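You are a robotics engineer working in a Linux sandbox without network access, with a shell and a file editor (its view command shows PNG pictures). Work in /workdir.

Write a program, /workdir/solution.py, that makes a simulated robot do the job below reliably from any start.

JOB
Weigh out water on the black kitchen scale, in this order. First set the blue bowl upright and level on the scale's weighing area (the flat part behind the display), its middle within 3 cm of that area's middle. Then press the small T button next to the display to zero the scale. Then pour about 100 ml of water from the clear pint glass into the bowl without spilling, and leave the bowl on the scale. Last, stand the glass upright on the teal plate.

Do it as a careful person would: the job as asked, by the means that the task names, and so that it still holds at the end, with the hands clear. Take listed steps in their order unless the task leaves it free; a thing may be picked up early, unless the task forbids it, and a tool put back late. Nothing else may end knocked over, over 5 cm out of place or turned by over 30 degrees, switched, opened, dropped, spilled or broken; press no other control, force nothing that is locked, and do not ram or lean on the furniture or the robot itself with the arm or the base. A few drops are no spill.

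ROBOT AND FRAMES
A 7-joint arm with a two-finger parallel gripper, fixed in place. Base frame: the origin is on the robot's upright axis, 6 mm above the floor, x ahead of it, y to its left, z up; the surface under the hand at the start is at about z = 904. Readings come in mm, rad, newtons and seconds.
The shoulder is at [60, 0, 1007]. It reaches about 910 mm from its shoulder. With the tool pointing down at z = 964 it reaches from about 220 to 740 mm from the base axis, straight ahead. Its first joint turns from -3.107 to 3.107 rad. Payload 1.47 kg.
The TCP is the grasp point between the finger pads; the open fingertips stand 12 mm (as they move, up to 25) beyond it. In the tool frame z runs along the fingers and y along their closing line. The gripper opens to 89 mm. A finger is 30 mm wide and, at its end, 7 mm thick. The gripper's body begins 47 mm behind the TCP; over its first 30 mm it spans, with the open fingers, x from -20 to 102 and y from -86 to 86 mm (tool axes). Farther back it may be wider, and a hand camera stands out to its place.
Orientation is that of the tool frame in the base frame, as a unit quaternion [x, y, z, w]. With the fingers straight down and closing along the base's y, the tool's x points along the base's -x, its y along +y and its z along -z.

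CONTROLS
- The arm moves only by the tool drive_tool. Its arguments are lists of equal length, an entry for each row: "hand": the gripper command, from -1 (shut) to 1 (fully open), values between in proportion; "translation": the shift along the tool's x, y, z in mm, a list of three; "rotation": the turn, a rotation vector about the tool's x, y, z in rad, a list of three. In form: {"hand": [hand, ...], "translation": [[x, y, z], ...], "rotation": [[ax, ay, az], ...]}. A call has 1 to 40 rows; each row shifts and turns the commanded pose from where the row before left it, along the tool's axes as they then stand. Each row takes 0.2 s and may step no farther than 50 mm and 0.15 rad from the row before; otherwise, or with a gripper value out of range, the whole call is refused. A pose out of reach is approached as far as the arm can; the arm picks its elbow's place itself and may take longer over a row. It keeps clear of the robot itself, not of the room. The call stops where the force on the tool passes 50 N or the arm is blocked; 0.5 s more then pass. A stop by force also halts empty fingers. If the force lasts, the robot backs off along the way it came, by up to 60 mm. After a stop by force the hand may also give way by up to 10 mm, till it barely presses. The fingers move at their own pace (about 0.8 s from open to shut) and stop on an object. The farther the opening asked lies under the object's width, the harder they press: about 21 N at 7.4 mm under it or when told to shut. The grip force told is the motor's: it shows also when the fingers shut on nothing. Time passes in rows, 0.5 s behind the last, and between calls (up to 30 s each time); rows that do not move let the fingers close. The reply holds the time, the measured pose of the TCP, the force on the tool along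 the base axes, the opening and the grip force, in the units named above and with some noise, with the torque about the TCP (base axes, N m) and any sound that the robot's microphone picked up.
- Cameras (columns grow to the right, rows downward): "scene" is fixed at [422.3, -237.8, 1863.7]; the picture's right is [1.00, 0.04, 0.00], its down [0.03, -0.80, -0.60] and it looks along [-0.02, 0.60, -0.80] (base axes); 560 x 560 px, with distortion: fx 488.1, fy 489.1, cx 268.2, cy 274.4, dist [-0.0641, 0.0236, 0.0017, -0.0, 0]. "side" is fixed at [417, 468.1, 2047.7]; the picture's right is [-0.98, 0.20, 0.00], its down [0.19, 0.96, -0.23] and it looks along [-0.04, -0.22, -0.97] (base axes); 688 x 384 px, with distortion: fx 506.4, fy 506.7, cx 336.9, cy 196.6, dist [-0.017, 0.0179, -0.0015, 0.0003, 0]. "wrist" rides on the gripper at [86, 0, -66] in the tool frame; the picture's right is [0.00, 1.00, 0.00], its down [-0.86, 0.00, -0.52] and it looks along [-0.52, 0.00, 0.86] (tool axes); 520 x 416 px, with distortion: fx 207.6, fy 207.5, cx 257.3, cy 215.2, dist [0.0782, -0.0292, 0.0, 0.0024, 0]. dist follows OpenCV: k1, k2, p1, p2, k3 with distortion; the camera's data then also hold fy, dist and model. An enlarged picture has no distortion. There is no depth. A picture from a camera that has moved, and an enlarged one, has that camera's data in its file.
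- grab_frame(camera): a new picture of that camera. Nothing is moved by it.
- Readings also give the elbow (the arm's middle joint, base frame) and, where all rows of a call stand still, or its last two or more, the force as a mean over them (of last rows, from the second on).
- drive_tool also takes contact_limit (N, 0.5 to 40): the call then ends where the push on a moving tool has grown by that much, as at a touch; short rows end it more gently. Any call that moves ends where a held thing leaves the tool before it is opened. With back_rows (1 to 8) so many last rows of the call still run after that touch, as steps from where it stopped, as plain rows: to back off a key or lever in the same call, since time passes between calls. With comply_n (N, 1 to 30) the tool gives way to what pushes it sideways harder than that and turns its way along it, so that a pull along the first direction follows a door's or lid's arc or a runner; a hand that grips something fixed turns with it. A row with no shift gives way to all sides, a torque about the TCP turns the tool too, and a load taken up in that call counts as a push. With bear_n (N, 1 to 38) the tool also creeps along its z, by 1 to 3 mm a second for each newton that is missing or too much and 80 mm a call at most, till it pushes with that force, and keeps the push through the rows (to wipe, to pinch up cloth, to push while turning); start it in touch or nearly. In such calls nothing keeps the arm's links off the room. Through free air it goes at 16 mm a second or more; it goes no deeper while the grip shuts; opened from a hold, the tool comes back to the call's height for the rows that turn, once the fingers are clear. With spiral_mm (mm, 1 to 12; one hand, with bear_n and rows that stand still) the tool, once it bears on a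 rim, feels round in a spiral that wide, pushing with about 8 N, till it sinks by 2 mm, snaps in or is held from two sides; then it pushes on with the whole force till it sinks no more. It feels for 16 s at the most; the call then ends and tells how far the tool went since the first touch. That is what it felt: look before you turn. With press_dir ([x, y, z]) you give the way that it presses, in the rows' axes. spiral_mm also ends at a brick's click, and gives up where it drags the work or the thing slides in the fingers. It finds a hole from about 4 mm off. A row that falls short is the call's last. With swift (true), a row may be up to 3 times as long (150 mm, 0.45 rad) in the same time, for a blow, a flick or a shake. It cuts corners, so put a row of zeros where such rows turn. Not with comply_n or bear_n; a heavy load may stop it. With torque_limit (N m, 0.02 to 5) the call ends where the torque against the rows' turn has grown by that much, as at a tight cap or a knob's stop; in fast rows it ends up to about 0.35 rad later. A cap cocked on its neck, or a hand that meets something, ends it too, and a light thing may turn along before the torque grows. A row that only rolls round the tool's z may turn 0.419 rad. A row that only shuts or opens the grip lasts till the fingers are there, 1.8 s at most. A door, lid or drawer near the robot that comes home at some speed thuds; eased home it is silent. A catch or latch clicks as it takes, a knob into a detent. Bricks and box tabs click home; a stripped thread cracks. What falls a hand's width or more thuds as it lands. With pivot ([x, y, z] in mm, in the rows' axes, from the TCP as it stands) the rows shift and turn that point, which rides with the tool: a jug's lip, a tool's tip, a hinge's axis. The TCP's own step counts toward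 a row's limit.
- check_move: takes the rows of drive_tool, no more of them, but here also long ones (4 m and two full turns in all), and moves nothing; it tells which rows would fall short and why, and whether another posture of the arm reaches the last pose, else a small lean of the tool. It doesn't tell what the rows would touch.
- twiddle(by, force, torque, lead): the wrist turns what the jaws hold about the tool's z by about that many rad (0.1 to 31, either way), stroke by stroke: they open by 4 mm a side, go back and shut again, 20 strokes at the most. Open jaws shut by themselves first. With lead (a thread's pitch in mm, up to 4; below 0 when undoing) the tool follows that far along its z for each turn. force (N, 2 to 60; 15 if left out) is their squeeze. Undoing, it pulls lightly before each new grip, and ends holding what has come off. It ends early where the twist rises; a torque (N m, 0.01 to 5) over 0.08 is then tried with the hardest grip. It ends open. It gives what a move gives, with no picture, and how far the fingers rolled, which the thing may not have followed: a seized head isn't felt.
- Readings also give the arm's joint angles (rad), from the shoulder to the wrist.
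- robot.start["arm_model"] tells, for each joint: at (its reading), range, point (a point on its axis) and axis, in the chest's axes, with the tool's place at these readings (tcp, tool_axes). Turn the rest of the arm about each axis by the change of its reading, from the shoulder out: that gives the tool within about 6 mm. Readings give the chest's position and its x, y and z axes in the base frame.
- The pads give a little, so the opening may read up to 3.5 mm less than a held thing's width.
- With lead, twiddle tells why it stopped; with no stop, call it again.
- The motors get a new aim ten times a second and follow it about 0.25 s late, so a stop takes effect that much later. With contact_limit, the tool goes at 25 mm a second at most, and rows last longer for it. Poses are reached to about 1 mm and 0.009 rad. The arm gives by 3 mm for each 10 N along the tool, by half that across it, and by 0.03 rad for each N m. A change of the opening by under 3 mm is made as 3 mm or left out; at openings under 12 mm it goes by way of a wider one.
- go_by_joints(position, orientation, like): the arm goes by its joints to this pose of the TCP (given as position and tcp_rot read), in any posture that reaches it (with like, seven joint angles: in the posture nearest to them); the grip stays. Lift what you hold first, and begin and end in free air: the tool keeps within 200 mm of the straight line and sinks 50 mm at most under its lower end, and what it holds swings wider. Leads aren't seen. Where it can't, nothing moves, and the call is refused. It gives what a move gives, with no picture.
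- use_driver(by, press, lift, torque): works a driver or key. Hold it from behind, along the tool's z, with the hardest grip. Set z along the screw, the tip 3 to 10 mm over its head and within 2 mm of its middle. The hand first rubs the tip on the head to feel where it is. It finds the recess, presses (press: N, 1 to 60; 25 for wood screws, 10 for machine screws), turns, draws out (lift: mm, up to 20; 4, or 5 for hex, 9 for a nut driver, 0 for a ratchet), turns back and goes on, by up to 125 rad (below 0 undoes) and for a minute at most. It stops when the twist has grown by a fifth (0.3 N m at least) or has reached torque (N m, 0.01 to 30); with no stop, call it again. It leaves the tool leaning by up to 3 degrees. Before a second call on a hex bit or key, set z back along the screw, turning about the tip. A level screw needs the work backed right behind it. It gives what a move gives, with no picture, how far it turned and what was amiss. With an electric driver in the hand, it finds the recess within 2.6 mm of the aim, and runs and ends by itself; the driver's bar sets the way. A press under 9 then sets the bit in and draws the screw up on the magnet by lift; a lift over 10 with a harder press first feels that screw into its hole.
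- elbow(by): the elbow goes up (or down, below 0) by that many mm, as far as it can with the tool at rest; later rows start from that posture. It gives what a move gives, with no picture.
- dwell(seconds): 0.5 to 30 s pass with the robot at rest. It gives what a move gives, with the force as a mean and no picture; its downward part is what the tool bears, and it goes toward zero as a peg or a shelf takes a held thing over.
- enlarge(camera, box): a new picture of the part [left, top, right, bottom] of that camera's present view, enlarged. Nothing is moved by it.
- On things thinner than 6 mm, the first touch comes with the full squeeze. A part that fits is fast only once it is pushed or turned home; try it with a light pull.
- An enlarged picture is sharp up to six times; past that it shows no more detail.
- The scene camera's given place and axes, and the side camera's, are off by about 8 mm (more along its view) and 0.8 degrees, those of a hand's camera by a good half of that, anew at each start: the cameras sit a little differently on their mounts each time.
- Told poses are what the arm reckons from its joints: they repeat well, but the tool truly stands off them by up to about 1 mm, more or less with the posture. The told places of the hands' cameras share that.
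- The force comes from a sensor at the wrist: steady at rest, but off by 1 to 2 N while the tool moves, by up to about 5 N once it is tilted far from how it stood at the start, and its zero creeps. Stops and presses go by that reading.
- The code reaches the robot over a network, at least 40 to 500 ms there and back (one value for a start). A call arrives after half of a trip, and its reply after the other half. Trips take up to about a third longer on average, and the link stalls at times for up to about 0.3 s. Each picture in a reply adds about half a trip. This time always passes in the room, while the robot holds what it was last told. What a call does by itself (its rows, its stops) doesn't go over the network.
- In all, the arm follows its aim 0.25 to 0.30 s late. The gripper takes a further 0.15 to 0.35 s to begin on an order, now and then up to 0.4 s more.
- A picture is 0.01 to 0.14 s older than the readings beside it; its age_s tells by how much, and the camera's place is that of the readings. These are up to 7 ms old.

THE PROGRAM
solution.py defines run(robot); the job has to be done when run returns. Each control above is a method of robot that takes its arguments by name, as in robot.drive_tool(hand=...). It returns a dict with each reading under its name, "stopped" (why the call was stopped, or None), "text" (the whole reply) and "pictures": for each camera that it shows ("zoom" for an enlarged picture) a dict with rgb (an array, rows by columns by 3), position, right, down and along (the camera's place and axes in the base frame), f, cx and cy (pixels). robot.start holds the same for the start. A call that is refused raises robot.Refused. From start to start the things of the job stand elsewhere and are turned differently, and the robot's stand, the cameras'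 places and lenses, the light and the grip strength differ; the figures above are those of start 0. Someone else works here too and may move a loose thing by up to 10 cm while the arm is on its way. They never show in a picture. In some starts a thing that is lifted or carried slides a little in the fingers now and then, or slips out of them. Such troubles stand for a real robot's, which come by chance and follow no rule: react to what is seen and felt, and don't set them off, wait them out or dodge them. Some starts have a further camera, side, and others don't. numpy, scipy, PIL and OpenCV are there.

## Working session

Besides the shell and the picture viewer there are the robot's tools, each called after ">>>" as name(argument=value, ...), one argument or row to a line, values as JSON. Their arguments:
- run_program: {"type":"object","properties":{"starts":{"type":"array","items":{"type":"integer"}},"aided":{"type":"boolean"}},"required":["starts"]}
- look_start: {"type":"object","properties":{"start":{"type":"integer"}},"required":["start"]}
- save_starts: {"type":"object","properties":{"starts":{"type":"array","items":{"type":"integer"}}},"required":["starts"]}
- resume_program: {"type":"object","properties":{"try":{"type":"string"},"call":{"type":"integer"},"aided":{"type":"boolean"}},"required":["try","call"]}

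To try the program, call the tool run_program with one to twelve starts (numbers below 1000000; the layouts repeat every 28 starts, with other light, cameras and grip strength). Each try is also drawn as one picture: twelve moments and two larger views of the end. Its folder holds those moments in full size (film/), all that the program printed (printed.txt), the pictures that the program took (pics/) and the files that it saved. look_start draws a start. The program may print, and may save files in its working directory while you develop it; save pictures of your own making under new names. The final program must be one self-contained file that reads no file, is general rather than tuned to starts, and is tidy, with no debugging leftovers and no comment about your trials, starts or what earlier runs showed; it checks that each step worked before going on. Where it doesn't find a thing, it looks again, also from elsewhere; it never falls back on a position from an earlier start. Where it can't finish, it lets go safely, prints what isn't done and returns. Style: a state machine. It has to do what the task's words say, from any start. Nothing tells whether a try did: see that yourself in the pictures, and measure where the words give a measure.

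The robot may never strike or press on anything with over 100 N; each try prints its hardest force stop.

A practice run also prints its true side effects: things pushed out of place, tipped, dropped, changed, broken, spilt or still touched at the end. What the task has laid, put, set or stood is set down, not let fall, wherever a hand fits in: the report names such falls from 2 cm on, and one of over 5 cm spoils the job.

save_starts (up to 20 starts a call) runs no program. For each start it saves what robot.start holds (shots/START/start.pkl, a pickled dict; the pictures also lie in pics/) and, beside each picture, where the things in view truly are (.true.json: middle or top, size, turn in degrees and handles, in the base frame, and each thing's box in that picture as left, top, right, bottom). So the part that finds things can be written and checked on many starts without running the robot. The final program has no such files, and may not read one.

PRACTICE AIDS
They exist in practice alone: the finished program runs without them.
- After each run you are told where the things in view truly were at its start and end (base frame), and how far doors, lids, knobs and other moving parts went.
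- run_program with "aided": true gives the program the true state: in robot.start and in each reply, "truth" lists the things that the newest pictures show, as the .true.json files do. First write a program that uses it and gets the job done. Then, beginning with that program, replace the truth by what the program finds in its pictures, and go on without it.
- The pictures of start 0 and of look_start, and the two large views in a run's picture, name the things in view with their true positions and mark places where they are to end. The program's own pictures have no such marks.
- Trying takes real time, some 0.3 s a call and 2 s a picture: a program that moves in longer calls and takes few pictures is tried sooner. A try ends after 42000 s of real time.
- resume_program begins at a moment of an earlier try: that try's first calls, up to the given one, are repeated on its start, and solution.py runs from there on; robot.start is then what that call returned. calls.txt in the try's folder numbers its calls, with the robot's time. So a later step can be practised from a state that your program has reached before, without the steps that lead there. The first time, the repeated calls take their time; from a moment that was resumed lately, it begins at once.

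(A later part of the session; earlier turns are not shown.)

>>> run_program(
  starts=[132,104,119,116,125,130,29,42,14,19,25,137],
  aided=true,
)

```text
start 132: the program ran to its end; ended at 431 s after 239 calls; force stops 0; side effects: none; picture: runs/024_start132/film.png
truly, at the start (base frame, mm): prep bowl middle [151.0, 675.0, 942.0], turned -178.0 degrees; kitchen scale pan top [335.0, 545.0, 924.0], turned -48.0 degrees; kitchen scale tare button middle [295.0, 435.0, 925.0], slid to -0.0 (shut 0.0, open 2.0); pint glass middle [526.0, 233.0, 980.0], turned 72.0 degrees; side plate middle [664.0, 517.0, 916.0], turned -36.0 degrees
truly, at the end (base frame, mm): prep bowl middle [339.0, 545.0, 960.0], turned 159.0 degrees; kitchen scale pan top [335.0, 546.0, 924.0], turned -48.0 degrees; kitchen scale tare button middle [295.0, 435.0, 925.0], slid to -0.0 (shut 0.0, open 2.0); pint glass middle [662.0, 514.0, 986.0], turned 50.0 degrees; side plate middle [664.0, 517.0, 916.0], turned -36.0 degrees; kitchen scale middle [322.0, 534.0, 915.0], turned -48.0 degrees
truly, parts that move: kitchen scale tare button slides from 0 (shut) to 2 (open) mm: -0 at the start, -0 to 0.8 on the way, -0 at the end; soap dispenser pump slides from 0 (shut) to 13 (open) mm: -0 at the start, -0 to -0 on the way, -0 at the end
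variant NOT_FOUND=1
water 212.5
Trouble: the glass has shifted in the fingers.
Trouble: the glass has shifted in the fingers.
The scale shows 101 g.
The scale shows 101 g.
[ WARN:0@1097.245] global loadsave.cpp:1063 imwrite_ Unsupported depth image for selected encoder is fallbacked to CV_8U.
real 1097 s

start 104: the program ran to its end; ended at 227 s after 135 calls; force stops 0; side effects: none; picture: runs/024_start104/film.png
truly, at the start (base frame, mm): prep bowl middle [151.0, 675.0, 936.0], turned -178.0 degrees; kitchen scale pan top [335.0, 545.0, 918.0], turned -48.0 degrees; kitchen scale tare button middle [295.0, 435.0, 920.0], slid to -0.0 (shut 0.0, open 2.0); pint glass middle [526.0, 233.0, 975.0], turned 72.0 degrees; side plate middle [664.0, 517.0, 910.0], turned -36.0 degrees
truly, at the end (base frame, mm): prep bowl middle [338.0, 546.0, 954.0], turned 162.0 degrees; kitchen scale pan top [335.0, 545.0, 918.0], turned -48.0 degrees; kitchen scale tare button middle [295.0, 435.0, 920.0], slid to -0.0 (shut 0.0, open 2.0); pint glass middle [663.0, 514.0, 981.0], turned 70.0 degrees; side plate middle [664.0, 517.0, 910.0], turned -36.0 degrees; kitchen scale middle [322.0, 533.0, 909.0], turned -48.0 degrees
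truly, parts that move: kitchen scale tare button slides from 0 (shut) to 2 (open) mm: -0 at the start, -0 to 0.8 on the way, -0 at the end; soap dispenser pump slides from 0 (shut) to 13 (open) mm: -0 at the start, -0 to -0 on the way, -0 at the end
variant NOT_FOUND=1
water 214.0
The scale shows 97 g.
The scale shows 97 g.
[ WARN:0@986.746] global loadsave.cpp:1063 imwrite_ Unsupported depth image for selected encoder is fallbacked to CV_8U.
real 986 s

start 119: the program ran to its end; ended at 198 s after 134 calls; force stops 0; side effects: none; picture: runs/024_start119/film.png
truly, at the start (base frame, mm): prep bowl middle [91.0, 613.0, 945.0], turned -27.0 degrees; kitchen scale pan top [263.0, 486.0, 927.0], turned -47.0 degrees; kitchen scale tare button middle [225.0, 375.0, 928.0], slid to -0.0 (shut 0.0, open 2.0); pint glass middle [371.0, 313.0, 983.0], turned 147.0 degrees; side plate middle [686.0, 472.0, 919.0], turned 20.0 degrees
truly, at the end (base frame, mm): prep bowl middle [265.0, 486.0, 963.0], turned -51.0 degrees; kitchen scale pan top [263.0, 486.0, 927.0], turned -47.0 degrees; kitchen scale tare button middle [225.0, 375.0, 928.0], slid to -0.0 (shut 0.0, open 2.0); pint glass middle [683.0, 472.0, 989.0], turned 119.0 degrees; side plate middle [686.0, 472.0, 919.0], turned 20.0 degrees; kitchen scale middle [250.0, 474.0, 918.0], turned -47.0 degrees
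truly, parts that move: kitchen scale tare button slides from 0 (shut) to 2 (open) mm: -0 at the start, -0 to 1.3 on the way, -0 at the end; soap dispenser pump slides from 0 (shut) to 13 (open) mm: -0 at the start, -0 to -0 on the way, -0 at the end
variant NO_SIDE=1
water 213.3
The scale shows 106 g.
The scale shows 106 g.
[ WARN:0@953.563] global loadsave.cpp:1063 imwrite_ Unsupported depth image for selected encoder is fallbacked to CV_8U.
real 953 s

start 116: the program ran to its end; ended at 293 s after 187 calls; force stops 0; side effects: none; picture: runs/024_start116/film.png
truly, at the start (base frame, mm): prep bowl middle [744.0, 155.0, 942.0], turned 144.0 degrees; kitchen scale pan top [673.0, -39.0, 925.0], turned -129.0 degrees; kitchen scale tare button middle [557.0, -16.0, 926.0], slid to -0.0 (shut 0.0, open 2.0); pint glass middle [460.0, -264.0, 981.0], turned -43.0 degrees; side plate middle [748.0, -431.0, 916.0], turned -157.0 degrees
truly, at the end (base frame, mm): prep bowl middle [673.0, -42.0, 960.0], turned 124.0 degrees; kitchen scale pan top [673.0, -39.0, 925.0], turned -129.0 degrees; kitchen scale tare button middle [557.0, -16.0, 926.0], slid to -0.0 (shut 0.0, open 2.0); pint glass middle [749.0, -430.0, 987.0], turned -47.0 degrees; side plate middle [748.0, -431.0, 916.0], turned -157.0 degrees; kitchen scale middle [659.0, -27.0, 916.0], turned -129.0 degrees
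truly, parts that move: kitchen scale tare button slides from 0 (shut) to 2 (open) mm: -0 at the start, -0 to 0.8 on the way, -0 at the end; soap dispenser pump slides from 0 (shut) to 13 (open) mm: -0 at the start, -0 to -0 on the way, -0 at the end
variant NOT_FOUND=1
water 213.6
Trouble: the glass has shifted in the fingers.
The scale shows 100 g.
The scale shows 100 g.
[ WARN:0@1077.234] global loadsave.cpp:1063 imwrite_ Unsupported depth image for selected encoder is fallbacked to CV_8U.
real 1077 s

start 125: the program ran to its end; ended at 223 s after 135 calls; force stops 0; side effects: none; picture: runs/024_start125/film.png
truly, at the start (base frame, mm): prep bowl middle [799.0, -375.0, 953.0], turned 150.0 degrees; kitchen scale pan top [576.0, -424.0, 935.0], turned -179.0 degrees; kitchen scale tare button middle [519.0, -321.0, 936.0], slid to -0.0 (shut 0.0, open 2.0); pint glass middle [217.0, -588.0, 991.0], turned -91.0 degrees; side plate middle [434.0, -766.0, 927.0], turned -176.0 degrees
truly, at the end (base frame, mm): prep bowl middle [576.0, -426.0, 971.0], turned 138.0 degrees; kitchen scale pan top [576.0, -424.0, 935.0], turned -179.0 degrees; kitchen scale tare button middle [519.0, -321.0, 936.0], slid to -0.0 (shut 0.0, open 2.0); pint glass middle [435.0, -764.0, 997.0], turned -97.0 degrees; side plate middle [434.0, -766.0, 927.0], turned -176.0 degrees; kitchen scale middle [576.0, -406.0, 926.0], turned -179.0 degrees
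truly, parts that move: kitchen scale tare button slides from 0 (shut) to 2 (open) mm: -0 at the start, -0 to 1 on the way, -0 at the end
variant NOT_FOUND=1
water 215.9
The scale shows 92 g.
The scale shows 92 g.
[ WARN:0@929.547] global loadsave.cpp:1063 imwrite_ Unsupported depth image for selected encoder is fallbacked to CV_8U.
real 929 s

start 130: the program ran to its end; ended at 211 s after 133 calls; force stops 0; side effects: none; picture: runs/024_start130/film.png
truly, at the start (base frame, mm): prep bowl middle [578.0, -188.0, 953.0], turned -75.0 degrees; kitchen scale pan top [454.0, -386.0, 935.0], turned -134.0 degrees; kitchen scale tare button middle [340.0, -354.0, 936.0], slid to -0.0 (shut 0.0, open 2.0); pint glass middle [233.0, -638.0, 991.0], turned -69.0 degrees; side plate middle [613.0, -574.0, 927.0], turned -71.0 degrees; kitchen scale middle [441.0, -373.0, 926.0], turned -134.0 degrees
truly, at the end (base frame, mm): prep bowl middle [456.0, -385.0, 971.0], turned -83.0 degrees; kitchen scale pan top [454.0, -386.0, 935.0], turned -134.0 degrees; kitchen scale tare button middle [341.0, -354.0, 936.0], slid to -0.0 (shut 0.0, open 2.0); pint glass middle [610.0, -574.0, 997.0], turned -48.0 degrees; side plate middle [613.0, -574.0, 927.0], turned -71.0 degrees; kitchen scale middle [441.0, -373.0, 926.0], turned -134.0 degrees
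truly, parts that move: kitchen scale tare button slides from 0 (shut) to 2 (open) mm: -0 at the start, -0 to 1.2 on the way, -0 at the end; soap dispenser pump slides from 0 (shut) to 13 (open) mm: -0 at the start, -0 to -0 on the way, -0 at the end
variant NOT_FOUND=1
water 215.9
The scale shows 100 g.
The scale shows 100 g.
[ WARN:0@975.655] global loadsave.cpp:1063 imwrite_ Unsupported depth image for selected encoder is fallbacked to CV_8U.
real 975 s

start 29: the program ran to its end; ended at 458 s after 294 calls; force stops 0; side effects: none; picture: runs/024_start29/film.png
truly, at the start (base frame, mm): prep bowl middle [91.0, 657.0, 941.0], turned -148.0 degrees; kitchen scale pan top [290.0, 561.0, 923.0], turned -49.0 degrees; kitchen scale tare button middle [248.0, 451.0, 924.0], slid to -0.0 (shut 0.0, open 2.0); pint glass middle [480.0, 196.0, 979.0], turned -109.0 degrees; side plate middle [504.0, 640.0, 915.0], turned 35.0 degrees; kitchen scale middle [277.0, 549.0, 914.0], turned -49.0 degrees
truly, at the end (base frame, mm): prep bowl middle [289.0, 563.0, 959.0], turned -166.0 degrees; kitchen scale pan top [290.0, 561.0, 923.0], turned -49.0 degrees; kitchen scale tare button middle [248.0, 451.0, 924.0], slid to -0.0 (shut 0.0, open 2.0); pint glass middle [502.0, 639.0, 985.0], turned -104.0 degrees; side plate middle [504.0, 640.0, 915.0], turned 35.0 degrees; kitchen scale middle [277.0, 549.0, 914.0], turned -49.0 degrees
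truly, parts that move: kitchen scale tare button slides from 0 (shut) to 2 (open) mm: -0 at the start, -0 to 1.4 on the way, -0 at the end; soap dispenser pump slides from 0 (shut) to 13 (open) mm: -0 at the start, -0 to -0 on the way, -0 at the end
variant NO_SIDE=1
water 212.1
Trouble: the glass has shifted in the fingers.
Trouble: the glass has shifted in the fingers.
Trouble: the display cannot be read past the glass.
The scale shows 102 g.
The scale shows 102 g.
[ WARN:0@1229.173] global loadsave.cpp:1063 imwrite_ Unsupported depth image for selected encoder is fallbacked to CV_8U.
real 1229 s

start 42: the program ran to its end; ended at 199 s after 133 calls; force stops 0; side effects: none; picture: runs/024_start42/film.png
truly, at the start (base frame, mm): prep bowl middle [513.0, 317.0, 945.0], turned -83.0 degrees; kitchen scale pan top [601.0, 127.0, 927.0], turned -88.0 degrees; kitchen scale tare button middle [499.0, 68.0, 928.0], slid to -0.0 (shut 0.0, open 2.0); pint glass middle [515.0, -146.0, 983.0], turned -44.0 degrees; side plate middle [870.0, 162.0, 919.0], turned 60.0 degrees
truly, at the end (base frame, mm): prep bowl middle [602.0, 121.0, 963.0], turned -112.0 degrees; kitchen scale pan top [601.0, 127.0, 927.0], turned -88.0 degrees; kitchen scale tare button middle [499.0, 68.0, 928.0], slid to -0.0 (shut 0.0, open 2.0); pint glass middle [850.0, 156.0, 989.0], turned -23.0 degrees; side plate middle [870.0, 162.0, 919.0], turned 60.0 degrees; kitchen scale middle [583.0, 127.0, 918.0], turned -88.0 degrees
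truly, parts that move: kitchen scale tare button slides from 0 (shut) to 2 (open) mm: -0 at the start, -0 to 0.9 on the way, -0 at the end
variant NOT_FOUND=1
water 213.6
The scale shows 96 g.
The scale shows 96 g.
[ WARN:0@927.671] global loadsave.cpp:1063 imwrite_ Unsupported depth image for selected encoder is fallbacked to CV_8U.
real 927 s

start 14: the program ran to its end; ended at 705 s after 411 calls; force stops 0; side effects: none; picture: runs/024_start14/film.png
truly, at the start (base frame, mm): prep bowl middle [322.0, 417.0, 943.0], turned -38.0 degrees; kitchen scale pan top [518.0, 345.0, 925.0], turned -43.0 degrees; kitchen scale tare button middle [488.0, 231.0, 926.0], slid to -0.0 (shut 0.0, open 2.0); pint glass middle [651.0, 91.0, 981.0], turned 1.0 degrees; side plate middle [683.0, 560.0, 917.0], turned 105.0 degrees; kitchen scale middle [506.0, 331.0, 916.0], turned -43.0 degrees
truly, at the end (base frame, mm): prep bowl middle [514.0, 349.0, 961.0], turned -54.0 degrees; kitchen scale pan top [518.0, 345.0, 925.0], turned -43.0 degrees; kitchen scale tare button middle [488.0, 231.0, 926.0], slid to -0.0 (shut 0.0, open 2.0); pint glass middle [682.0, 562.0, 987.0], turned 1.0 degrees; side plate middle [683.0, 560.0, 917.0], turned 105.0 degrees; kitchen scale middle [506.0, 332.0, 916.0], turned -43.0 degrees
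truly, parts that move: kitchen scale tare button slides from 0 (shut) to 2 (open) mm: -0 at the start, -0 to 1.4 on the way, -0 at the end
variant NOT_FOUND=1
water 214.0
The scale shows 94 g.
Trouble: the hand met something beside the glass.
The scale shows 94 g.
Trouble: the hand met something beside the glass.
The scale shows 94 g.
Trouble: the hand met something beside the glass.
The scale shows 94 g.
Trouble: the fingers met something on the way to the glass.
The scale shows 94 g.
Trouble: the hand met something beside the glass.
The scale shows 94 g.
Trouble: the hand met something beside the glass.
The scale shows 94 g.
Trouble: the hand met something beside the glass.
The scale shows 94 g.
The scale shows 94 g.
[ WARN:0@1730.140] global loadsave.cpp:1063 imwrite_ Unsupported depth image for selected encoder is fallbacked to CV_8U.
real 1730 s

start 19: the program ran to its end; ended at 204 s after 135 calls; force stops 0; side effects: none; picture: runs/024_start19/film.png
truly, at the start (base frame, mm): prep bowl middle [109.0, 555.0, 948.0], turned -44.0 degrees; kitchen scale pan top [337.0, 453.0, 930.0], turned -42.0 degrees; kitchen scale tare button middle [309.0, 339.0, 931.0], slid to -0.0 (shut 0.0, open 2.0); pint glass middle [343.0, 147.0, 986.0], turned 83.0 degrees; side plate middle [781.0, 296.0, 922.0], turned 72.0 degrees; kitchen scale middle [325.0, 439.0, 921.0], turned -42.0 degrees
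truly, at the end (base frame, mm): prep bowl middle [337.0, 453.0, 966.0], turned -68.0 degrees; kitchen scale pan top [337.0, 453.0, 930.0], turned -42.0 degrees; kitchen scale tare button middle [309.0, 339.0, 931.0], slid to -0.0 (shut 0.0, open 2.0); pint glass middle [782.0, 293.0, 992.0], turned 48.0 degrees; side plate middle [781.0, 296.0, 922.0], turned 72.0 degrees; kitchen scale middle [325.0, 439.0, 921.0], turned -42.0 degrees
truly, parts that move: kitchen scale tare button slides from 0 (shut) to 2 (open) mm: -0 at the start, -0 to 1.6 on the way, -0 at the end; peninsula second drawer slides from 0 (shut) to 410 (open) mm: 0 at the start, 0 to 0 on the way, 0 at the end
variant NOT_FOUND=1
water 217.7
The scale shows 92 g.
The scale shows 92 g.
[ WARN:0@938.973] global loadsave.cpp:1063 imwrite_ Unsupported depth image for selected encoder is fallbacked to CV_8U.
real 939 s

start 25: the program ran to its end; ended at 200 s after 135 calls; force stops 0; side effects: none; picture: runs/024_start25/film.png
truly, at the start (base frame, mm): prep bowl middle [507.0, 226.0, 955.0], turned 68.0 degrees; kitchen scale pan top [534.0, 13.0, 938.0], turned -93.0 degrees; kitchen scale tare button middle [427.0, -36.0, 939.0], slid to -0.0 (shut 0.0, open 2.0); pint glass middle [339.0, -125.0, 994.0], turned -81.0 degrees; side plate middle [559.0, -292.0, 929.0], turned -160.0 degrees; kitchen scale middle [516.0, 14.0, 929.0], turned -93.0 degrees
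truly, at the end (base frame, mm): prep bowl middle [534.0, 13.0, 973.0], turned 43.0 degrees; kitchen scale pan top [534.0, 13.0, 938.0], turned -93.0 degrees; kitchen scale tare button middle [427.0, -36.0, 939.0], slid to -0.0 (shut 0.0, open 2.0); pint glass middle [556.0, -292.0, 1000.0], turned -115.0 degrees; side plate middle [559.0, -292.0, 929.0], turned -160.0 degrees; kitchen scale middle [516.0, 14.0, 929.0], turned -93.0 degrees
truly, parts that move: kitchen scale tare button slides from 0 (shut) to 2 (open) mm: -0 at the start, -0 to 1.4 on the way, -0 at the end
variant NOT_FOUND=1
water 218.5
The scale shows 94 g.
The scale shows 94 g.
[ WARN:0@935.320] global loadsave.cpp:1063 imwrite_ Unsupported depth image for selected encoder is fallbacked to CV_8U.
real 935 s

start 137: the program ran to its end; ended at 184 s after 134 calls; force stops 0; side effects: none; picture: runs/024_start137/film.png
truly, at the start (base frame, mm): prep bowl middle [199.0, 519.0, 942.0], turned 113.0 degrees; kitchen scale pan top [368.0, 387.0, 924.0], turned -48.0 degrees; kitchen scale tare button middle [327.0, 277.0, 925.0], slid to -0.0 (shut 0.0, open 2.0); pint glass middle [328.0, 152.0, 980.0], turned -37.0 degrees; side plate middle [602.0, 189.0, 916.0], turned -115.0 degrees; kitchen scale middle [355.0, 375.0, 915.0], turned -48.0 degrees
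truly, at the end (base frame, mm): prep bowl middle [369.0, 389.0, 960.0], turned 91.0 degrees; kitchen scale pan top [368.0, 387.0, 924.0], turned -48.0 degrees; kitchen scale tare button middle [327.0, 277.0, 925.0], slid to -0.0 (shut 0.0, open 2.0); pint glass middle [600.0, 186.0, 986.0], turned -104.0 degrees; side plate middle [602.0, 189.0, 916.0], turned -115.0 degrees; kitchen scale middle [355.0, 375.0, 915.0], turned -48.0 degrees
truly, parts that move: kitchen scale tare button slides from 0 (shut) to 2 (open) mm: -0 at the start, -0 to 0.9 on the way, -0 at the end
variant NOT_FOUND=1
water 216.6
The scale shows 102 g.
The scale shows 102 g.
[ WARN:0@945.256] global loadsave.cpp:1063 imwrite_ Unsupported depth image for selected encoder is fallbacked to CV_8U.
real 945 s
```

```bash
cd /workdir; ls; ls src dev runs | head -150; wc -l src/*
```

```text
dev
pics
runs
shots
solution.py
src
start0
dev:
brief.sh
build.sh
common.py
drops.py
dry.py
ed.py
epi.py
gdata.py
gfeat.py
gfit.py
harness.py
job_log.py
job_truth.py
last.sh
logs.py
mk.sh
mock.py
mont.py
replay.py
sol.py
solution_v1.py
solution_v2.py
t4.sh
t_bowl.py
t_disp.py
t_g2.py
t_g3.py
t_g4.py
t_gclose.py
t_glass.py
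t_glyph.py
t_grip.py
t_grip2.py
t_grip3.py
t_grip4.py
t_guess.py
t_hand.py
t_level.py
t_reach.py
t_roll.py
t_scale.py
t_start.py
vary.py
x1.py
x2.py
x3.py
x4.py
x5.py
x6.py
x7.py
xbase.py

runs:
003_start0
004_start8
005_start8
006_start6
007_start6
008_start19
009_start19
010_start5
010_start6
011_start1
011_start10
011_start11
011_start2
011_start3
011_start4
011_start7
011_start9
012_start10
012_start13
012_start14
012_start15
012_start16
012_start17
012_start18
012_start25
013_start20
013_start21
013_start22
013_start23
013_start24
013_start26
013_start27
013_start28
014_start14
014_start29
014_start30
014_start31
014_start32
014_start33
014_start34
014_start35
014_start36
014_start37
014_start38
014_start39
016_start14
016_start29
016_start30
016_start34
016_start37
016_start41
016_start42
016_start43
016_start44
016_start45
016_start46
016_start47
017_start100
017_start101
017_start102
017_start103
017_start104
017_start105
017_start106
017_start107
017_start108
017_start109
017_start110
017_start127
019_start104
019_start111
019_start112
019_start113
019_start114
019_start21
019_start29
019_start34
019_start36
019_start42
020_start104
021_start115
021_start116
021_start117
021_start118
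021_start119
021_start120
021_start121
021_start122
021_start123
021_start124
021_start125
021_start126
022_start128
022_start129
022_start130
022_start131
  178 src/a_head.py
  105 src/b_scale.py
   47 src/b_zread.py
   74 src/c_round.py
  148 src/d_glass.py
   48 src/e_water.py
  170 src/f_arm.py
   84 src/g_eyes.py
  645 src/h_job.py
 1499 total
```

```bash
cd /workdir; cat src/h_job.py
```

```text
# ---------------------------------------------------------------- poses of the hand

Grip = collections.namedtuple("Grip", "height pitch short")     # of the TCP: over the glass's foot, before its axis
LEVEL_GRIP = Grip(70.0, 0.0, -GRIP_DEPTH)   # to pour with
STEEP_GRIP = Grip(85.0, 20 * DEG, 8.0)      # to reach over the bowl with
BOWL_OPENING = 36.0
LIP_SHORT = 15.0                # the lip stays this far short of the bowl's middle
POUR_RATE = 8 * DEG             # per second, while the water runs
POUR_HOLD = 0.8                 # seconds at the last tilt
POUR_LAG = 4.6 * DEG            # the water stands this much over the lip when the hold ends
TOP_UP_GAIN = 1.0 * DEG         # a second hold lets the water sink this much farther
GRIP_DOUBT = 0.6 * DEG          # a freshly gripped glass sits this true in the hand


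def leaning(bearing, lean, camera_side):
    """Tool axes that point down, and by `lean` toward `bearing`; the camera toward `camera_side`."""
    upright = axes_from(-UP, heading(camera_side))
    return turn(heading(bearing - np.pi / 2) * lean) @ upright


def level(bearing):
    """Tool axes that point level toward `bearing`, the camera on top."""
    return axes_from(heading(bearing), UP)


def bearing_of(pose):
    return np.arctan2(pose[1][1, 2], pose[1][0, 2])


def glass_grip(foot, bearing, grip):
    """The pose that points toward `bearing` and holds the glass upright on this foot."""
    return foot + UP * grip.height - heading(bearing) * grip.short, level(bearing) @ turn([0, -grip.pitch, 0])


def bowl_grip(foot, bearing):
    """The pose that pinches the bowl's wall, on the side that faces away from `bearing`."""
    axes = leaning(bearing, BOWL_WALL_LEAN, bearing + np.pi / 2)
    top, radius = BOWL[-1]
    return foot + UP * top - heading(bearing) * (radius - 2) + 18 * axes[:, 2], axes


def button_press(button, axes):
    """The pose in which the lowest edge of the shut fingertips touches the button."""
    lowest = np.append(-np.tanh(axes[2, :2] / 0.08) * [11, 3], SHUT_TIP)
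    return button - axes @ lowest, axes


def pouring_pose(bowl, bearing, grip_height, tilt):
    """The lowest clear pose that holds the glass at this tilt with its lip over the bowl."""
    axes = level(bearing) @ turn(UP * tilt)
    lip = bowl + UP * (BOWL[-1, 0] + 15) - level(bearing)[:, 1] * LIP_SHORT
    pose = lip - axes @ [GLASS[1, 0] - grip_height, GLASS[1, 1], -GRIP_DEPTH], axes
    balls = np.vstack([hand_balls(pose, 2 * radius_at(GLASS, grip_height + 15)), glass_balls(pose, grip_height)])
    margin, lift = np.interp(tilt, [15 * DEG, 50 * DEG], [35, 10]), 0.0
    while (lack := margin - gap_to_round(balls, bowl - UP * lift, BOWL)) > 0.2:
        lift += lack
    return shifted(pose, UP * lift)


def pouring_tilts(first, onset, last):
    """The tilt in each row of one pour: up to where water runs, evenly on, a hold, and briskly back."""
    tilts = [first]
    while tilts[-1] < last:
        rate = np.interp(tilts[-1], [onset - 8 * DEG, onset - 2 * DEG], [20 * DEG, POUR_RATE])
        tilts.append(tilts[-1] + rate * ROW_TIME)
    forth = np.interp(tilts[1:], [first, tilts[-1]], [first, last])
    return [*forth, *[last] * round(POUR_HOLD / ROW_TIME), *np.arange(last - 4 * DEG, first - 6 * DEG, -6 * DEG)]


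# ---------------------------------------------------------------- knowing the way about

FREE_AIR = 250.0                # over the counter, the TCP is clear of everything
ENOUGH_ROOM = 25.0
OUTLINES = {"bowl": BOWL, "glass": GLASS, "plate": PLATE}
VIEWS = {"scale": (0, 240, 15), "bowl": (60, 210, 15), "plate": (0, 300, 30), "glass": (70, 240, 45)}


class Workplace:
    """What stands where on the counter, how to look for it, and how to get about among it."""

    def __init__(self, robot):
        self.arm, self.eyes = Arm(robot), Eyes(robot)
        self.linkage, self.posture = self.arm.linkage, FROM_ABOVE
        self.counter, self.scale = ROUGH_COUNTER_Z, None
        self.places = {}
        self.held = None
        self.whim, self.dice = 0.0, np.random.default_rng(0)    # to choose otherwise where a trouble recurs

    def room(self, balls, ignore=()):
        """The least room between the balls and the things on the counter."""
        gaps = [gap_to_scale(balls, self.scale) if name == "scale" else gap_to_round(balls, place, OUTLINES[name])
                for name, place in self.places.items() if name not in (*ignore, self.held)]
        return min(gaps, default=np.inf)

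    def choose(self, options, posture, opening, ignore=(), least=3.0):
        """Of options (cost, poses), the poses within reach that leave most room at least cost."""
        options = [(cost + self.whim * self.dice.random(), poses) for cost, poses in options]
        rooms = [min(self.room(hand_balls(pose, opening), ignore) for pose in poses) for _, poses in options]
        merits = [min(room, ENOUGH_ROOM) - cost for room, (cost, _) in zip(rooms, options)]
        best, best_merit = None, -np.inf
        for index in np.argsort(merits)[::-1]:
            (cost, poses), room = options[index], min(rooms[index], ENOUGH_ROOM)
            if merits[index] <= best_merit:
                break
            for pose in poses:
                angles = self.linkage.solve(pose, posture) if room >= least else None
                room = -np.inf if angles is None else min(room, self.room(self.linkage.balls(angles)))
            if room >= least and room - cost > best_merit:
                best, best_merit = poses, room - cost
        if best is None:
            raise Trouble("there is no clear way for the hand")
        return best

    def in_free_air(self, pose, posture):
        """A pose in free air over this one, and its joint angles."""
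        raised = raised_to(pose, self.counter + FREE_AIR)
        for inward in (0, 40, 80, 120, -40):
            over = shifted(raised, -inward * heading(self.linkage.bearing(pose[0])))
            angles = self.linkage.solve(over, posture)
            if angles is not None:
                return over, angles
        return raised, None

    def rise(self):
        if self.arm.pose[0][2] < self.counter + FREE_AIR - 15:
            self.arm.move(self.in_free_air(self.arm.pose, self.posture)[0])

    def travel_over(self, pose, posture):
        """Takes the empty hand through free air to over a pose."""
        over, angles = self.in_free_air(pose, posture)
        if angles is None:
            raise Trouble("the place is out of reach")
        self.rise()
        self.arm.swing(over, angles)
        self.posture = posture

    def face(self, point, distance, lean, aside=0, camera_side=90):
        """Points the empty hand at a point from free air (angles in degrees)."""
        bearing = self.linkage.bearing(point)
        options = []
        for more, turned, farther in itertools.product(range(-20, 31, 10), range(-60, 61, 30), (0, 40, 90)):
            toward = bearing + turned * DEG
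            axes = leaning(toward + aside * DEG, (lean + more) * DEG, toward + camera_side * DEG)
            pose = backed((point, axes), distance + farther)
            if pose[0][2] > self.counter + FREE_AIR - 15:
                options.append((abs(more) + abs(turned) / 4 + farther / 10, [pose]))
        self.travel_over(self.choose(options, FROM_ABOVE, FULL_OPENING)[0], FROM_ABOVE)

    def on_scale(self, foot):
        return np.all(np.abs((foot - self.scale.at(SCALE_MIDDLE)) @ self.scale.axes)[:2] < SCALE_HALF)

    def standing_bowl(self, picture):
        """The bowl's foot, on the scale or on the counter beside it; or None."""
        for height in (SCALE_HEIGHT, 0):
            foot = find_bowl(picture, self.counter + height)
            if foot is not None and self.on_scale(foot) == (height > 0):
                return foot
        return None

    def note_scale(self, scale):
        self.scale, self.places["scale"] = scale, scale.at(DISPLAY / 2)

    def spot(self, name, picture):
        """Notes where a thing stands in this picture; tells whether it was seen."""
        if name == "scale":
            scale = find_scale(picture, self.counter + SCALE_HEIGHT)
            if not scale or (self.held and np.cos(scale.yaw - self.scale.yaw) < 0.5):
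                return False
            self.note_scale(scale)
            return True
        if name == "glass":
            foot = find_glass(picture, self.places[name])
        elif name == "plate":
            foot = find_plate(picture, self.counter)
        else:
            foot = self.standing_bowl(picture)
        if foot is not None:
            self.places[name] = foot
        return foot is not None

    def spot_roughly(self, name, pictures, ruled_out=()):
        """As `spot`, but anywhere in several pictures."""
        if name != "glass":
            return any(self.spot(name, picture) for picture in pictures)
        foot = guess_glass(pictures, self.counter, ruled_out)
        if foot is not None:
            self.places[name] = foot
        return foot is not None

    def look_closely(self, name):
        """Looks with the wrist camera where a thing was last seen; tells whether two views agree on its place."""
        height, distance, lean = VIEWS[name]
        for aside in (15, 60, -30, 35):
            expected = self.places[name]
            self.face(expected + UP * height, distance, lean, aside, aside + 80)
            if self.spot(name, self.eyes.take("wrist")) and apart(self.places[name], expected) < 9:
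                return True
        return False

    def locate(self, name):
        """Finds a thing with the empty hand: where it was, or else by a look round the counter."""
        if name in self.places and self.look_closely(name):
            return
        ruled_out = []
        for bearing in (None, 0, -45, -80, 40, 75):
            if bearing is not None:
                self.face(self.linkage.shoulder * [1, 1, 0] + 580 * heading(bearing * DEG) + UP * self.counter, 400, 30)
            if self.spot_roughly(name, self.eyes.take_all(), ruled_out):
                ruled_out.append(self.places[name])
                if self.look_closely(name):
                    return
        self.places.pop(name, None)
        raise Trouble(f"the {name} is not to be seen upright anywhere")

    def has_moved(self, name, slack, cameras):
        """Looks again through the first of these cameras that shows the thing."""
        before, scale = self.places[name], self.scale
        for camera in cameras:
            picture = self.eyes.take(camera)
            if self.held == "glass" and camera == "wrist":
                picture.black_out(glass_balls(self.arm.pose, LEVEL_GRIP.height)[:, :3])
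            if self.spot(name, picture):
                break
        if apart(self.places[name], before) > slack:
            return True
        self.places[name], self.scale = before, scale
        return False

    def reading(self, cameras):
        """The grams on the display once two pictures agree, or None."""
        values = []
        for camera in cameras:
            for _ in range(3):
                picture = self.eyes.close_up(camera, self.scale.at(np.vstack([DISPLAY_CORNERS, BUTTON])), 45)
                found = measure_scale(picture, self.scale.pan[2]) if picture else None
                grams = read_display(picture, found[1]) if found else None
                if grams is None:
                    break
                if camera == "wrist" and not self.held:
                    self.note_scale(found[0])
                if values and abs(grams - values[-1]) <= 1:
                    return grams
                values.append(grams)
        return None


# ---------------------------------------------------------------- the job

WANTED = 100.0
CLOSE_ENOUGH = 10.0
CARRY_HEIGHT = 123.0            # of the glass's foot over the counter, clear of the bowl
MOST_VISITS = 10                # to any one state
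STEPS = {"bowl": "set the bowl on the scale", "tare": "zero the scale",
         "pour": "pour about 100 ml into the bowl", "glass": "stand the glass on the plate"}


class Job(Workplace):
    """The state machine: each state is a method that returns the next state."""

    def __init__(self, robot):
        super().__init__(robot)
        self.done, self.troubles = set(), collections.Counter()
        self.way_out = None         # where the hand backs off to when it is low among the things
        self.picked_at = None       # the pose in which the held thing was gripped
        self.grip, self.glass_grips = LEVEL_GRIP, 0
        self.slid, self.skew = 0.0, 0.0
        self.water = None           # ml in the glass before the first pour
        self.poured, self.last_tilt, self.lag = 0, None, POUR_LAG

    # ---- handling

    def close_in(self, name, grip, stations):
        """Goes to a grip in stages with a look before each; False if the thing has been moved."""
        place = self.places[name]
        self.way_out = self.arm.pose
        for back in (*stations, 0):
            if not self.spot(name, self.eyes.take("wrist")):
                raise Trouble(f"the {name} is no longer before the hand")
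            shift = self.places[name] - place
            if np.linalg.norm(shift) > 10:
                self.back_off()
                return False
            if self.arm.move(backed(shifted(grip, shift), back), speed=25, touch=3):
                raise Trouble(f"the fingers met something on the way to the {name}")
        return True

    def take_up(self, name, lift):
        """Shuts the fingers on a thing and lifts it."""
        self.arm.set_opening(0)
        self.held, self.picked_at, self.slid = name, self.arm.pose, 0.0
        self.check_hold()
        self.way_out = None
        self.arm.move(raised_to(self.arm.pose, self.arm.pose[0][2] + lift), speed=60)
        self.check_hold()

    def is_holding(self):
        low, high = {"bowl": (1.5, 20), "glass": (60, 86)}[self.held]
        return low < self.arm.opening < high

    def check_hold(self):
        if not self.is_holding():
            raise Trouble(f"the {self.held} is not between the fingers")

    def measure_slide(self):
        """Finds how far the glass has slid down in the fingers, by feel and by sight, and how askew it hangs."""
        self.check_hold()
        on_edges, on_flats = np.maximum(heights_held_at(self.arm.opening), self.grip.height)
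        seen = None
        if self.grip is LEVEL_GRIP:
            seen = glass_in_hand(self.eyes.take("wrist"), self.arm.pose, on_edges - 5, on_flats + 6)
        height, self.skew = seen or (on_edges, np.inf)
        self.slid = height - self.grip.height

    def set_down(self, down):
        """Lowers the held thing to about this pose till it bears, lets go and backs off."""
        if not self.arm.move(shifted(down, -UP * (15 + self.slid)), speed=12, touch=3):
            raise Trouble(f"the {self.held} did not come to rest")
        self.let_go()

    def let_go(self):
        self.arm.set_opening(BOWL_OPENING if self.held == "bowl" else FULL_OPENING)
< truncated lines 322-339 >
...s[1] - ends[0]) + 1e-6)
            outward = np.interp(share, [0, 1], apart(ends, 0)) - apart(pose[0], self.linkage.shoulder)
            way[i] = shifted(pose, outward * heading(self.linkage.bearing(pose[0])))
        self.arm.follow(way)
        self.check_hold()

    # ---- states

    def calibrate(self):
        """Finds the scale, and from several views of it how the cameras sit."""
        self.locate("scale")
        wholes, views, fixed_views = [], [], {}
        for aside, lean, camera_side in ((0, 25, 0), (-90, 25, 50), (0, 10, 100), (90, 25, 150)):
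            self.face(self.places["scale"], 250, lean, aside, camera_side)
            wholes.append(self.eyes.take("wrist"))
            self.spot("scale", wholes[-1])
            points = self.scale.at(np.vstack([DISPLAY_CORNERS, BUTTON, LOGO]))
            views.append(view_of_marks(self.eyes.close_up("wrist", points, 35, wholes[-1]), self.scale))
            for camera in self.eyes.fixed:
                if not fixed_views.get(camera):
                    fixed_views[camera] = view_of_marks(self.eyes.close_up(camera, points, 55), self.scale)
        self.note_scale(self.eyes.fit_wrist([view for view in views if view], self.scale))
        self.counter = self.scale.pan[2] - SCALE_HEIGHT
        for camera, view in fixed_views.items():
            if view:
                self.eyes.fit_fixed(camera, view, self.scale)
        pictures = self.eyes.take_all() + [self.eyes.corrected("wrist", whole.data) for whole in wholes[:-1]]
        for name in OUTLINES:
            self.spot_roughly(name, pictures)
        return self.pick_bowl

    def pick_bowl(self):
        self.locate("bowl")
        foot = self.places["bowl"]
        grips = [(abs(a) / 8, bowl_grip(foot, self.linkage.bearing(foot) + a * DEG)) for a in range(-75, 76, 15)]
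        hover, _, grip = self.choose([(cost, [backed(g, 100), backed(g, 50), g]) for cost, g in grips],
                                     FROM_ABOVE, BOWL_OPENING, ignore=["bowl"])
        self.arm.set_opening(BOWL_OPENING, wait=False)
        self.arm.move(hover)
        if not self.close_in("bowl", grip, (70, 45)):
            raise Trouble("the bowl has been moved")
        self.take_up("bowl", self.scale.pan[2] + 22 - foot[2])
        return self.place_bowl

    def place_bowl(self):
        pan = self.scale.pan
        grips = [(abs(a) / 8, bowl_grip(pan, self.linkage.bearing(pan) + a * DEG)) for a in range(-75, 61, 15)]
        _, over, down, *_ = self.choose(
            [(cost, [*between(self.arm.pose, shifted(g, UP * 22), [0.5, 1]), g, backed(g, 50), backed(g, 100)])
             for cost, g in grips], FROM_ABOVE, BOWL_OPENING)
        self.arm.move(over, speed=80, rate=0.4)
        self.check_hold()
        if self.has_moved("scale", 15, self.eyes.trusted()):
            return self.place_bowl
        self.set_down(down)
        return self.check_bowl

    def bowl_is_centred(self):
        return apart(self.places["bowl"], self.scale.pan) < (25 if self.last_tilt else 15)

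    def check_bowl(self):
        """Sees whether the bowl stands in the middle of the scale, and goes on from there."""
        if "glass" not in self.done:
            self.locate("glass")
        self.locate("scale")
        grams = self.reading(self.eyes.trusted())
        if not self.spot("bowl", self.eyes.take("wrist")) or not self.bowl_is_centred():
            self.locate("bowl")
        if not self.bowl_is_centred():
            self.done -= {"bowl"} if self.last_tilt else {"bowl", "tare"}
            return self.pick_bowl
        self.done.add("bowl")
        if not self.last_tilt and ("tare" not in self.done or grams not in (0, 1)):
            return self.tare
        if self.last_tilt and grams is not None:
            self.note_poured(grams)
        return None if "glass" in self.done else self.pick_glass

    def tare(self):
        button = self.scale.at(BUTTON)
        bearing, options = self.linkage.bearing(button), []
        leans = [(0, 0), *itertools.product((8, 16, 24), range(0, 360, 30))]
        for (lean, toward), camera_side in itertools.product(leans, range(-60, 151, 15)):
            press = button_press(button, leaning(bearing + toward * DEG, lean * DEG, bearing + camera_side * DEG))
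            options.append((lean / 4 + 25 * abs(press[1][2, 0]) + abs(camera_side - 90) / 40,
                            [backed(press, b) for b in (150, 100, 70, 50, 30, 12, 0)]))
        hover, *_, near, press = self.choose(options, FROM_ABOVE, 0, ignore=["scale"])
        for force in (6, 14, 25, 38):
            self.travel_over(hover, FROM_ABOVE)
            self.arm.set_opening(0)
            self.arm.move(hover)
            self.way_out = hover
            if self.arm.move(near, speed=25, touch=3):
                raise Trouble("the hand met something on the way to the button")
            self.arm.move(shifted(press, -UP * (6 + 0.35 * force)), speed=8, touch=force)
            self.back_off()
            grams = self.reading(self.eyes.trusted()) if self.look_closely("scale") else None
            if grams in (0, 1):
                self.done.add("tare")
                return self.pick_glass
            if grams is None or apart(self.scale.at(BUTTON), button) > 5:
                break
        raise Trouble("the display does not show zero")

    def pick_glass(self):
        self.locate("plate")
        self.locate("glass")
        foot, options = self.places["glass"], []
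        for a, play in itertools.product(range(10, 136, 5), (GLASS_FACET / 2, 0)):
            grips = [glass_grip(foot, self.linkage.bearing(foot) + a * DEG + p, self.grip) for p in (0, -play, play)]
            poses = [pose for g in grips for pose in (backed(g, 110), backed(g, 55), g, shifted(g, UP * CARRY_HEIGHT))]
            options.append((abs(a - 55) / 10 + (0 if play else 12), poses))
        ready, _, grip, *_, turned = self.choose(options, FROM_THE_SIDE, FULL_OPENING, ignore=["glass"])
        self.travel_over(ready, FROM_THE_SIDE)
        self.arm.set_opening(FULL_OPENING)
        for height in (115, 60, 0):
            if self.has_moved("glass", 12, ["wrist"]):
                raise Trouble("the glass has been moved")
            self.arm.move(shifted(ready, UP * height), speed=100)
        self.water = self.water or self.measure_water()
        if not self.close_in("glass", grip, (85, 60)):
            raise Trouble("the glass has been moved")
        self.turn_to_edges(np.linalg.norm(turn_between(grip[1], turned[1])))
        self.lag = min(self.lag, POUR_LAG + GRIP_DOUBT)
        self.glass_grips += 1
        self.take_up("glass", CARRY_HEIGHT)
        return self.place_glass if self.poured > WANTED - CLOSE_ENOUGH else self.pour

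    def turn_to_edges(self, play):
        """Feels round the standing glass and turns the hand to where it is widest: held there, it hangs straight."""
        foot, bearing = self.places["glass"], bearing_of(self.arm.pose)
        shares, widths = np.array([0, 2, -2]) / 3, []
        for share in shares:
            self.go_round(foot, bearing + share * play)
            self.arm.set_opening(0)
            widths.append(self.arm.opening)
            self.arm.set_opening(FULL_OPENING)
        self.go_round(foot, bearing + np.angle(np.exp(1j * np.pi * shares) @ widths) / np.pi * play)

    def go_round(self, foot, bearing):
        touched = self.arm.move(glass_grip(foot, bearing, self.grip), rate=0.35, touch=3)
        self.way_out = backed(self.arm.pose, 110)
        if touched:
            raise Trouble("the hand met something beside the glass")

    def measure_water(self):
        foot = self.places["glass"]
        picture = self.eyes.close_up("wrist", on_glass(foot, np.arange(8.0), np.tile(GLASS[:, 0], 4)), 15)
        foot = find_glass(picture, foot, 12) if picture else None
        water = None if foot is None else water_in_glass(picture, foot)
        if not water:
            raise Trouble("the water line is not seen")
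        return water

    def check_ready_to_pour(self):
        """The bowl has to stand as it stood, and the glass to sit as it was gripped; after many grips, roughly so."""
        most_shift, most_slide, most_skew = (12, 10, 2.5 * DEG) if self.glass_grips < 4 else (25, 30, 8 * DEG)
        if self.has_moved("bowl", most_shift, self.eyes.trusted()[::-1]):
            raise Trouble("the bowl has been moved")
        for _ in range(2):
            self.measure_slide()
            if self.slid < most_slide and self.skew < most_skew:
                return
        raise Trouble("the glass has shifted in the fingers")

    def pour(self):
        self.check_ready_to_pour()
        bowl, grip_height = self.places["bowl"], self.grip.height + self.slid
        onset = tilt_that_keeps(self.water - self.poured)
        lag = self.lag - TOP_UP_GAIN if self.poured else self.lag
        first, last = onset - 22 * DEG, tilt_that_keeps(self.water - WANTED) + lag
        bearings = [(abs(a - 60) / 5, self.linkage.bearing(bowl) + a * DEG) for a in range(30, 111, 10)]
        upright, *_ = self.choose([(cost, [pouring_pose(bowl, b, grip_height, t) for t in (0, first, last)])
                                   for cost, b in bearings], FROM_THE_SIDE, self.arm.opening)
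        bearing = bearing_of(upright)
        lean_in = [pouring_pose(bowl, bearing, grip_height, t) for t in np.linspace(0, first, 11)]
        pouring = [pouring_pose(bowl, bearing, grip_height, t) for t in pouring_tilts(first, onset, last)]
        self.carry(upright)
        self.check_ready_to_pour()
        if abs(self.grip.height + self.slid - grip_height) > 5:
            return self.pour
        self.arm.follow(lean_in[1:])
        self.check_hold()
        self.last_tilt = last
        self.arm.follow(pouring)
        self.arm.follow(lean_in[-2::-1])
        return self.weigh

    def weigh(self):
        """Goes on by what the scale shows; a first pour that fell short calls for a fresh grip."""
        before = self.poured
        self.note_poured(self.reading_past_glass())
        self.lag = self.last_tilt - tilt_that_keeps(self.water - self.poured)
        if self.poured > WANTED - CLOSE_ENOUGH:
            return self.place_glass
        if before or not self.poured:
            return self.pour
        self.put_back()
        return self.pick_glass

    def reading_past_glass(self):
        display = self.scale.at(DISPLAY)
        self.measure_slide()
        for liked in (-10, -45, 15):
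            options = []
            for side, distance, off_axis in itertools.product(range(-90, 31, 15), (290, 360), (53, 46)):
                bearing = self.scale.yaw + (side + 180 - off_axis) * DEG
                point = display + distance * heading(self.scale.yaw + side * DEG) + 61 * heading(bearing)
                options.append((abs(side - liked) + distance / 10 - off_axis,
                                [self.holding_glass(point, bearing, CARRY_HEIGHT)]))
            self.carry(self.choose(options, FROM_THE_SIDE, self.arm.opening)[0])
            grams = self.reading(self.eyes.trusted())
            if grams is not None:
                return grams
        raise Trouble("the display cannot be read past the glass")

    def note_poured(self, grams):
        print(f"The scale shows {grams} g.")
        self.poured = grams
        if WANTED - CLOSE_ENOUGH < grams < WANTED + 2 * CLOSE_ENOUGH:
            self.done.add("pour")

    def place_glass(self):
        self.measure_slide()
        outward, options = self.linkage.bearing(self.places["plate"]), []
        for a, short in itertools.product(range(5, 111, 5), (0, 18)):
            foot, bearing = self.places["plate"] - short * heading(outward), outward + a * DEG
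            down = self.holding_glass(foot, bearing, PLATE_FLOOR)
            over = self.holding_glass(foot - 30 * heading(outward), bearing, CARRY_HEIGHT)
            options.append((abs(a - 40) / 10 + short, [over, shifted(down, UP * 40), down, backed(down, 100)]))
        try:
            over, _, down, _ = self.choose(options, FROM_THE_SIDE, FULL_OPENING, ignore=["plate"],
                                           least=15 if self.grip is LEVEL_GRIP else 5)
        except Trouble:
            self.put_back()
            self.grip = STEEP_GRIP
            return self.pick_glass
        bearing = bearing_of(down)
        foot = down[0] + heading(bearing) * self.grip.short
        self.carry(over)
        for height in (80, 40):
            self.measure_slide()
            self.carry(self.holding_glass(foot, bearing, height))
            if self.has_moved("plate", 15, self.eyes.trusted()[::-1]):
                self.carry(over)
                return self.place_glass
        self.measure_slide()
        self.set_down(self.holding_glass(foot, bearing, PLATE_FLOOR))
        self.places["glass"] = np.append(foot[:2], self.counter + PLATE_FLOOR)
        return self.check_glass

    def check_glass(self):
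        if not self.spot("glass", self.eyes.take("wrist")):
            self.locate("glass")
        self.locate("plate")
        if apart(self.places["glass"], self.places["plate"]) > 30:
            raise Trouble("the glass does not stand in the middle of the plate")
        self.done.add("glass")
        return self.check_bowl

    def recover(self):
        """Puts back what is held, and frees the hand."""
        if self.held and self.is_holding():
            self.put_back()
        elif self.held:
            self.let_go()
        self.back_off()
        self.rise()
        return self.check_bowl if "wrist" in self.eyes.mounts else self.calibrate

    def put_back(self):
        down = self.picked_at
        if self.held == "bowl":
            self.arm.move(raised_to(self.arm.pose, down[0][2] + 40), speed=60)
            self.arm.move(shifted(down, UP * 40), speed=80, rate=0.4)
        else:
            self.measure_slide()
            self.carry(self.holding_glass(self.arm.pose[0], bearing_of(self.arm.pose), CARRY_HEIGHT))
            for height in (CARRY_HEIGHT, 40):
                self.carry(shifted(down, UP * (height + self.slid)))
                self.measure_slide()
            down = shifted(down, UP * self.slid)
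        self.set_down(down)

    def attempt(self, state):
        try:
            return state()
        except (Trouble, self.arm.robot.Refused) as trouble:
            print(f"Trouble: {trouble}.")
            self.whim = min(2.0 * self.troubles[str(trouble)], 6.0)
            self.troubles[str(trouble)] += 1
            return self.recover

    def run(self):
        state, visits = self.calibrate, collections.Counter()
        while state and visits[state] < MOST_VISITS:
            visits[state] += 1
            state = self.attempt(state)
        if state:
            self.attempt(self.recover)
        for name, step in STEPS.items():
            if name not in self.done:
                print(f"Not done: {step}.")


def run(robot):
    Job(robot).run()
```

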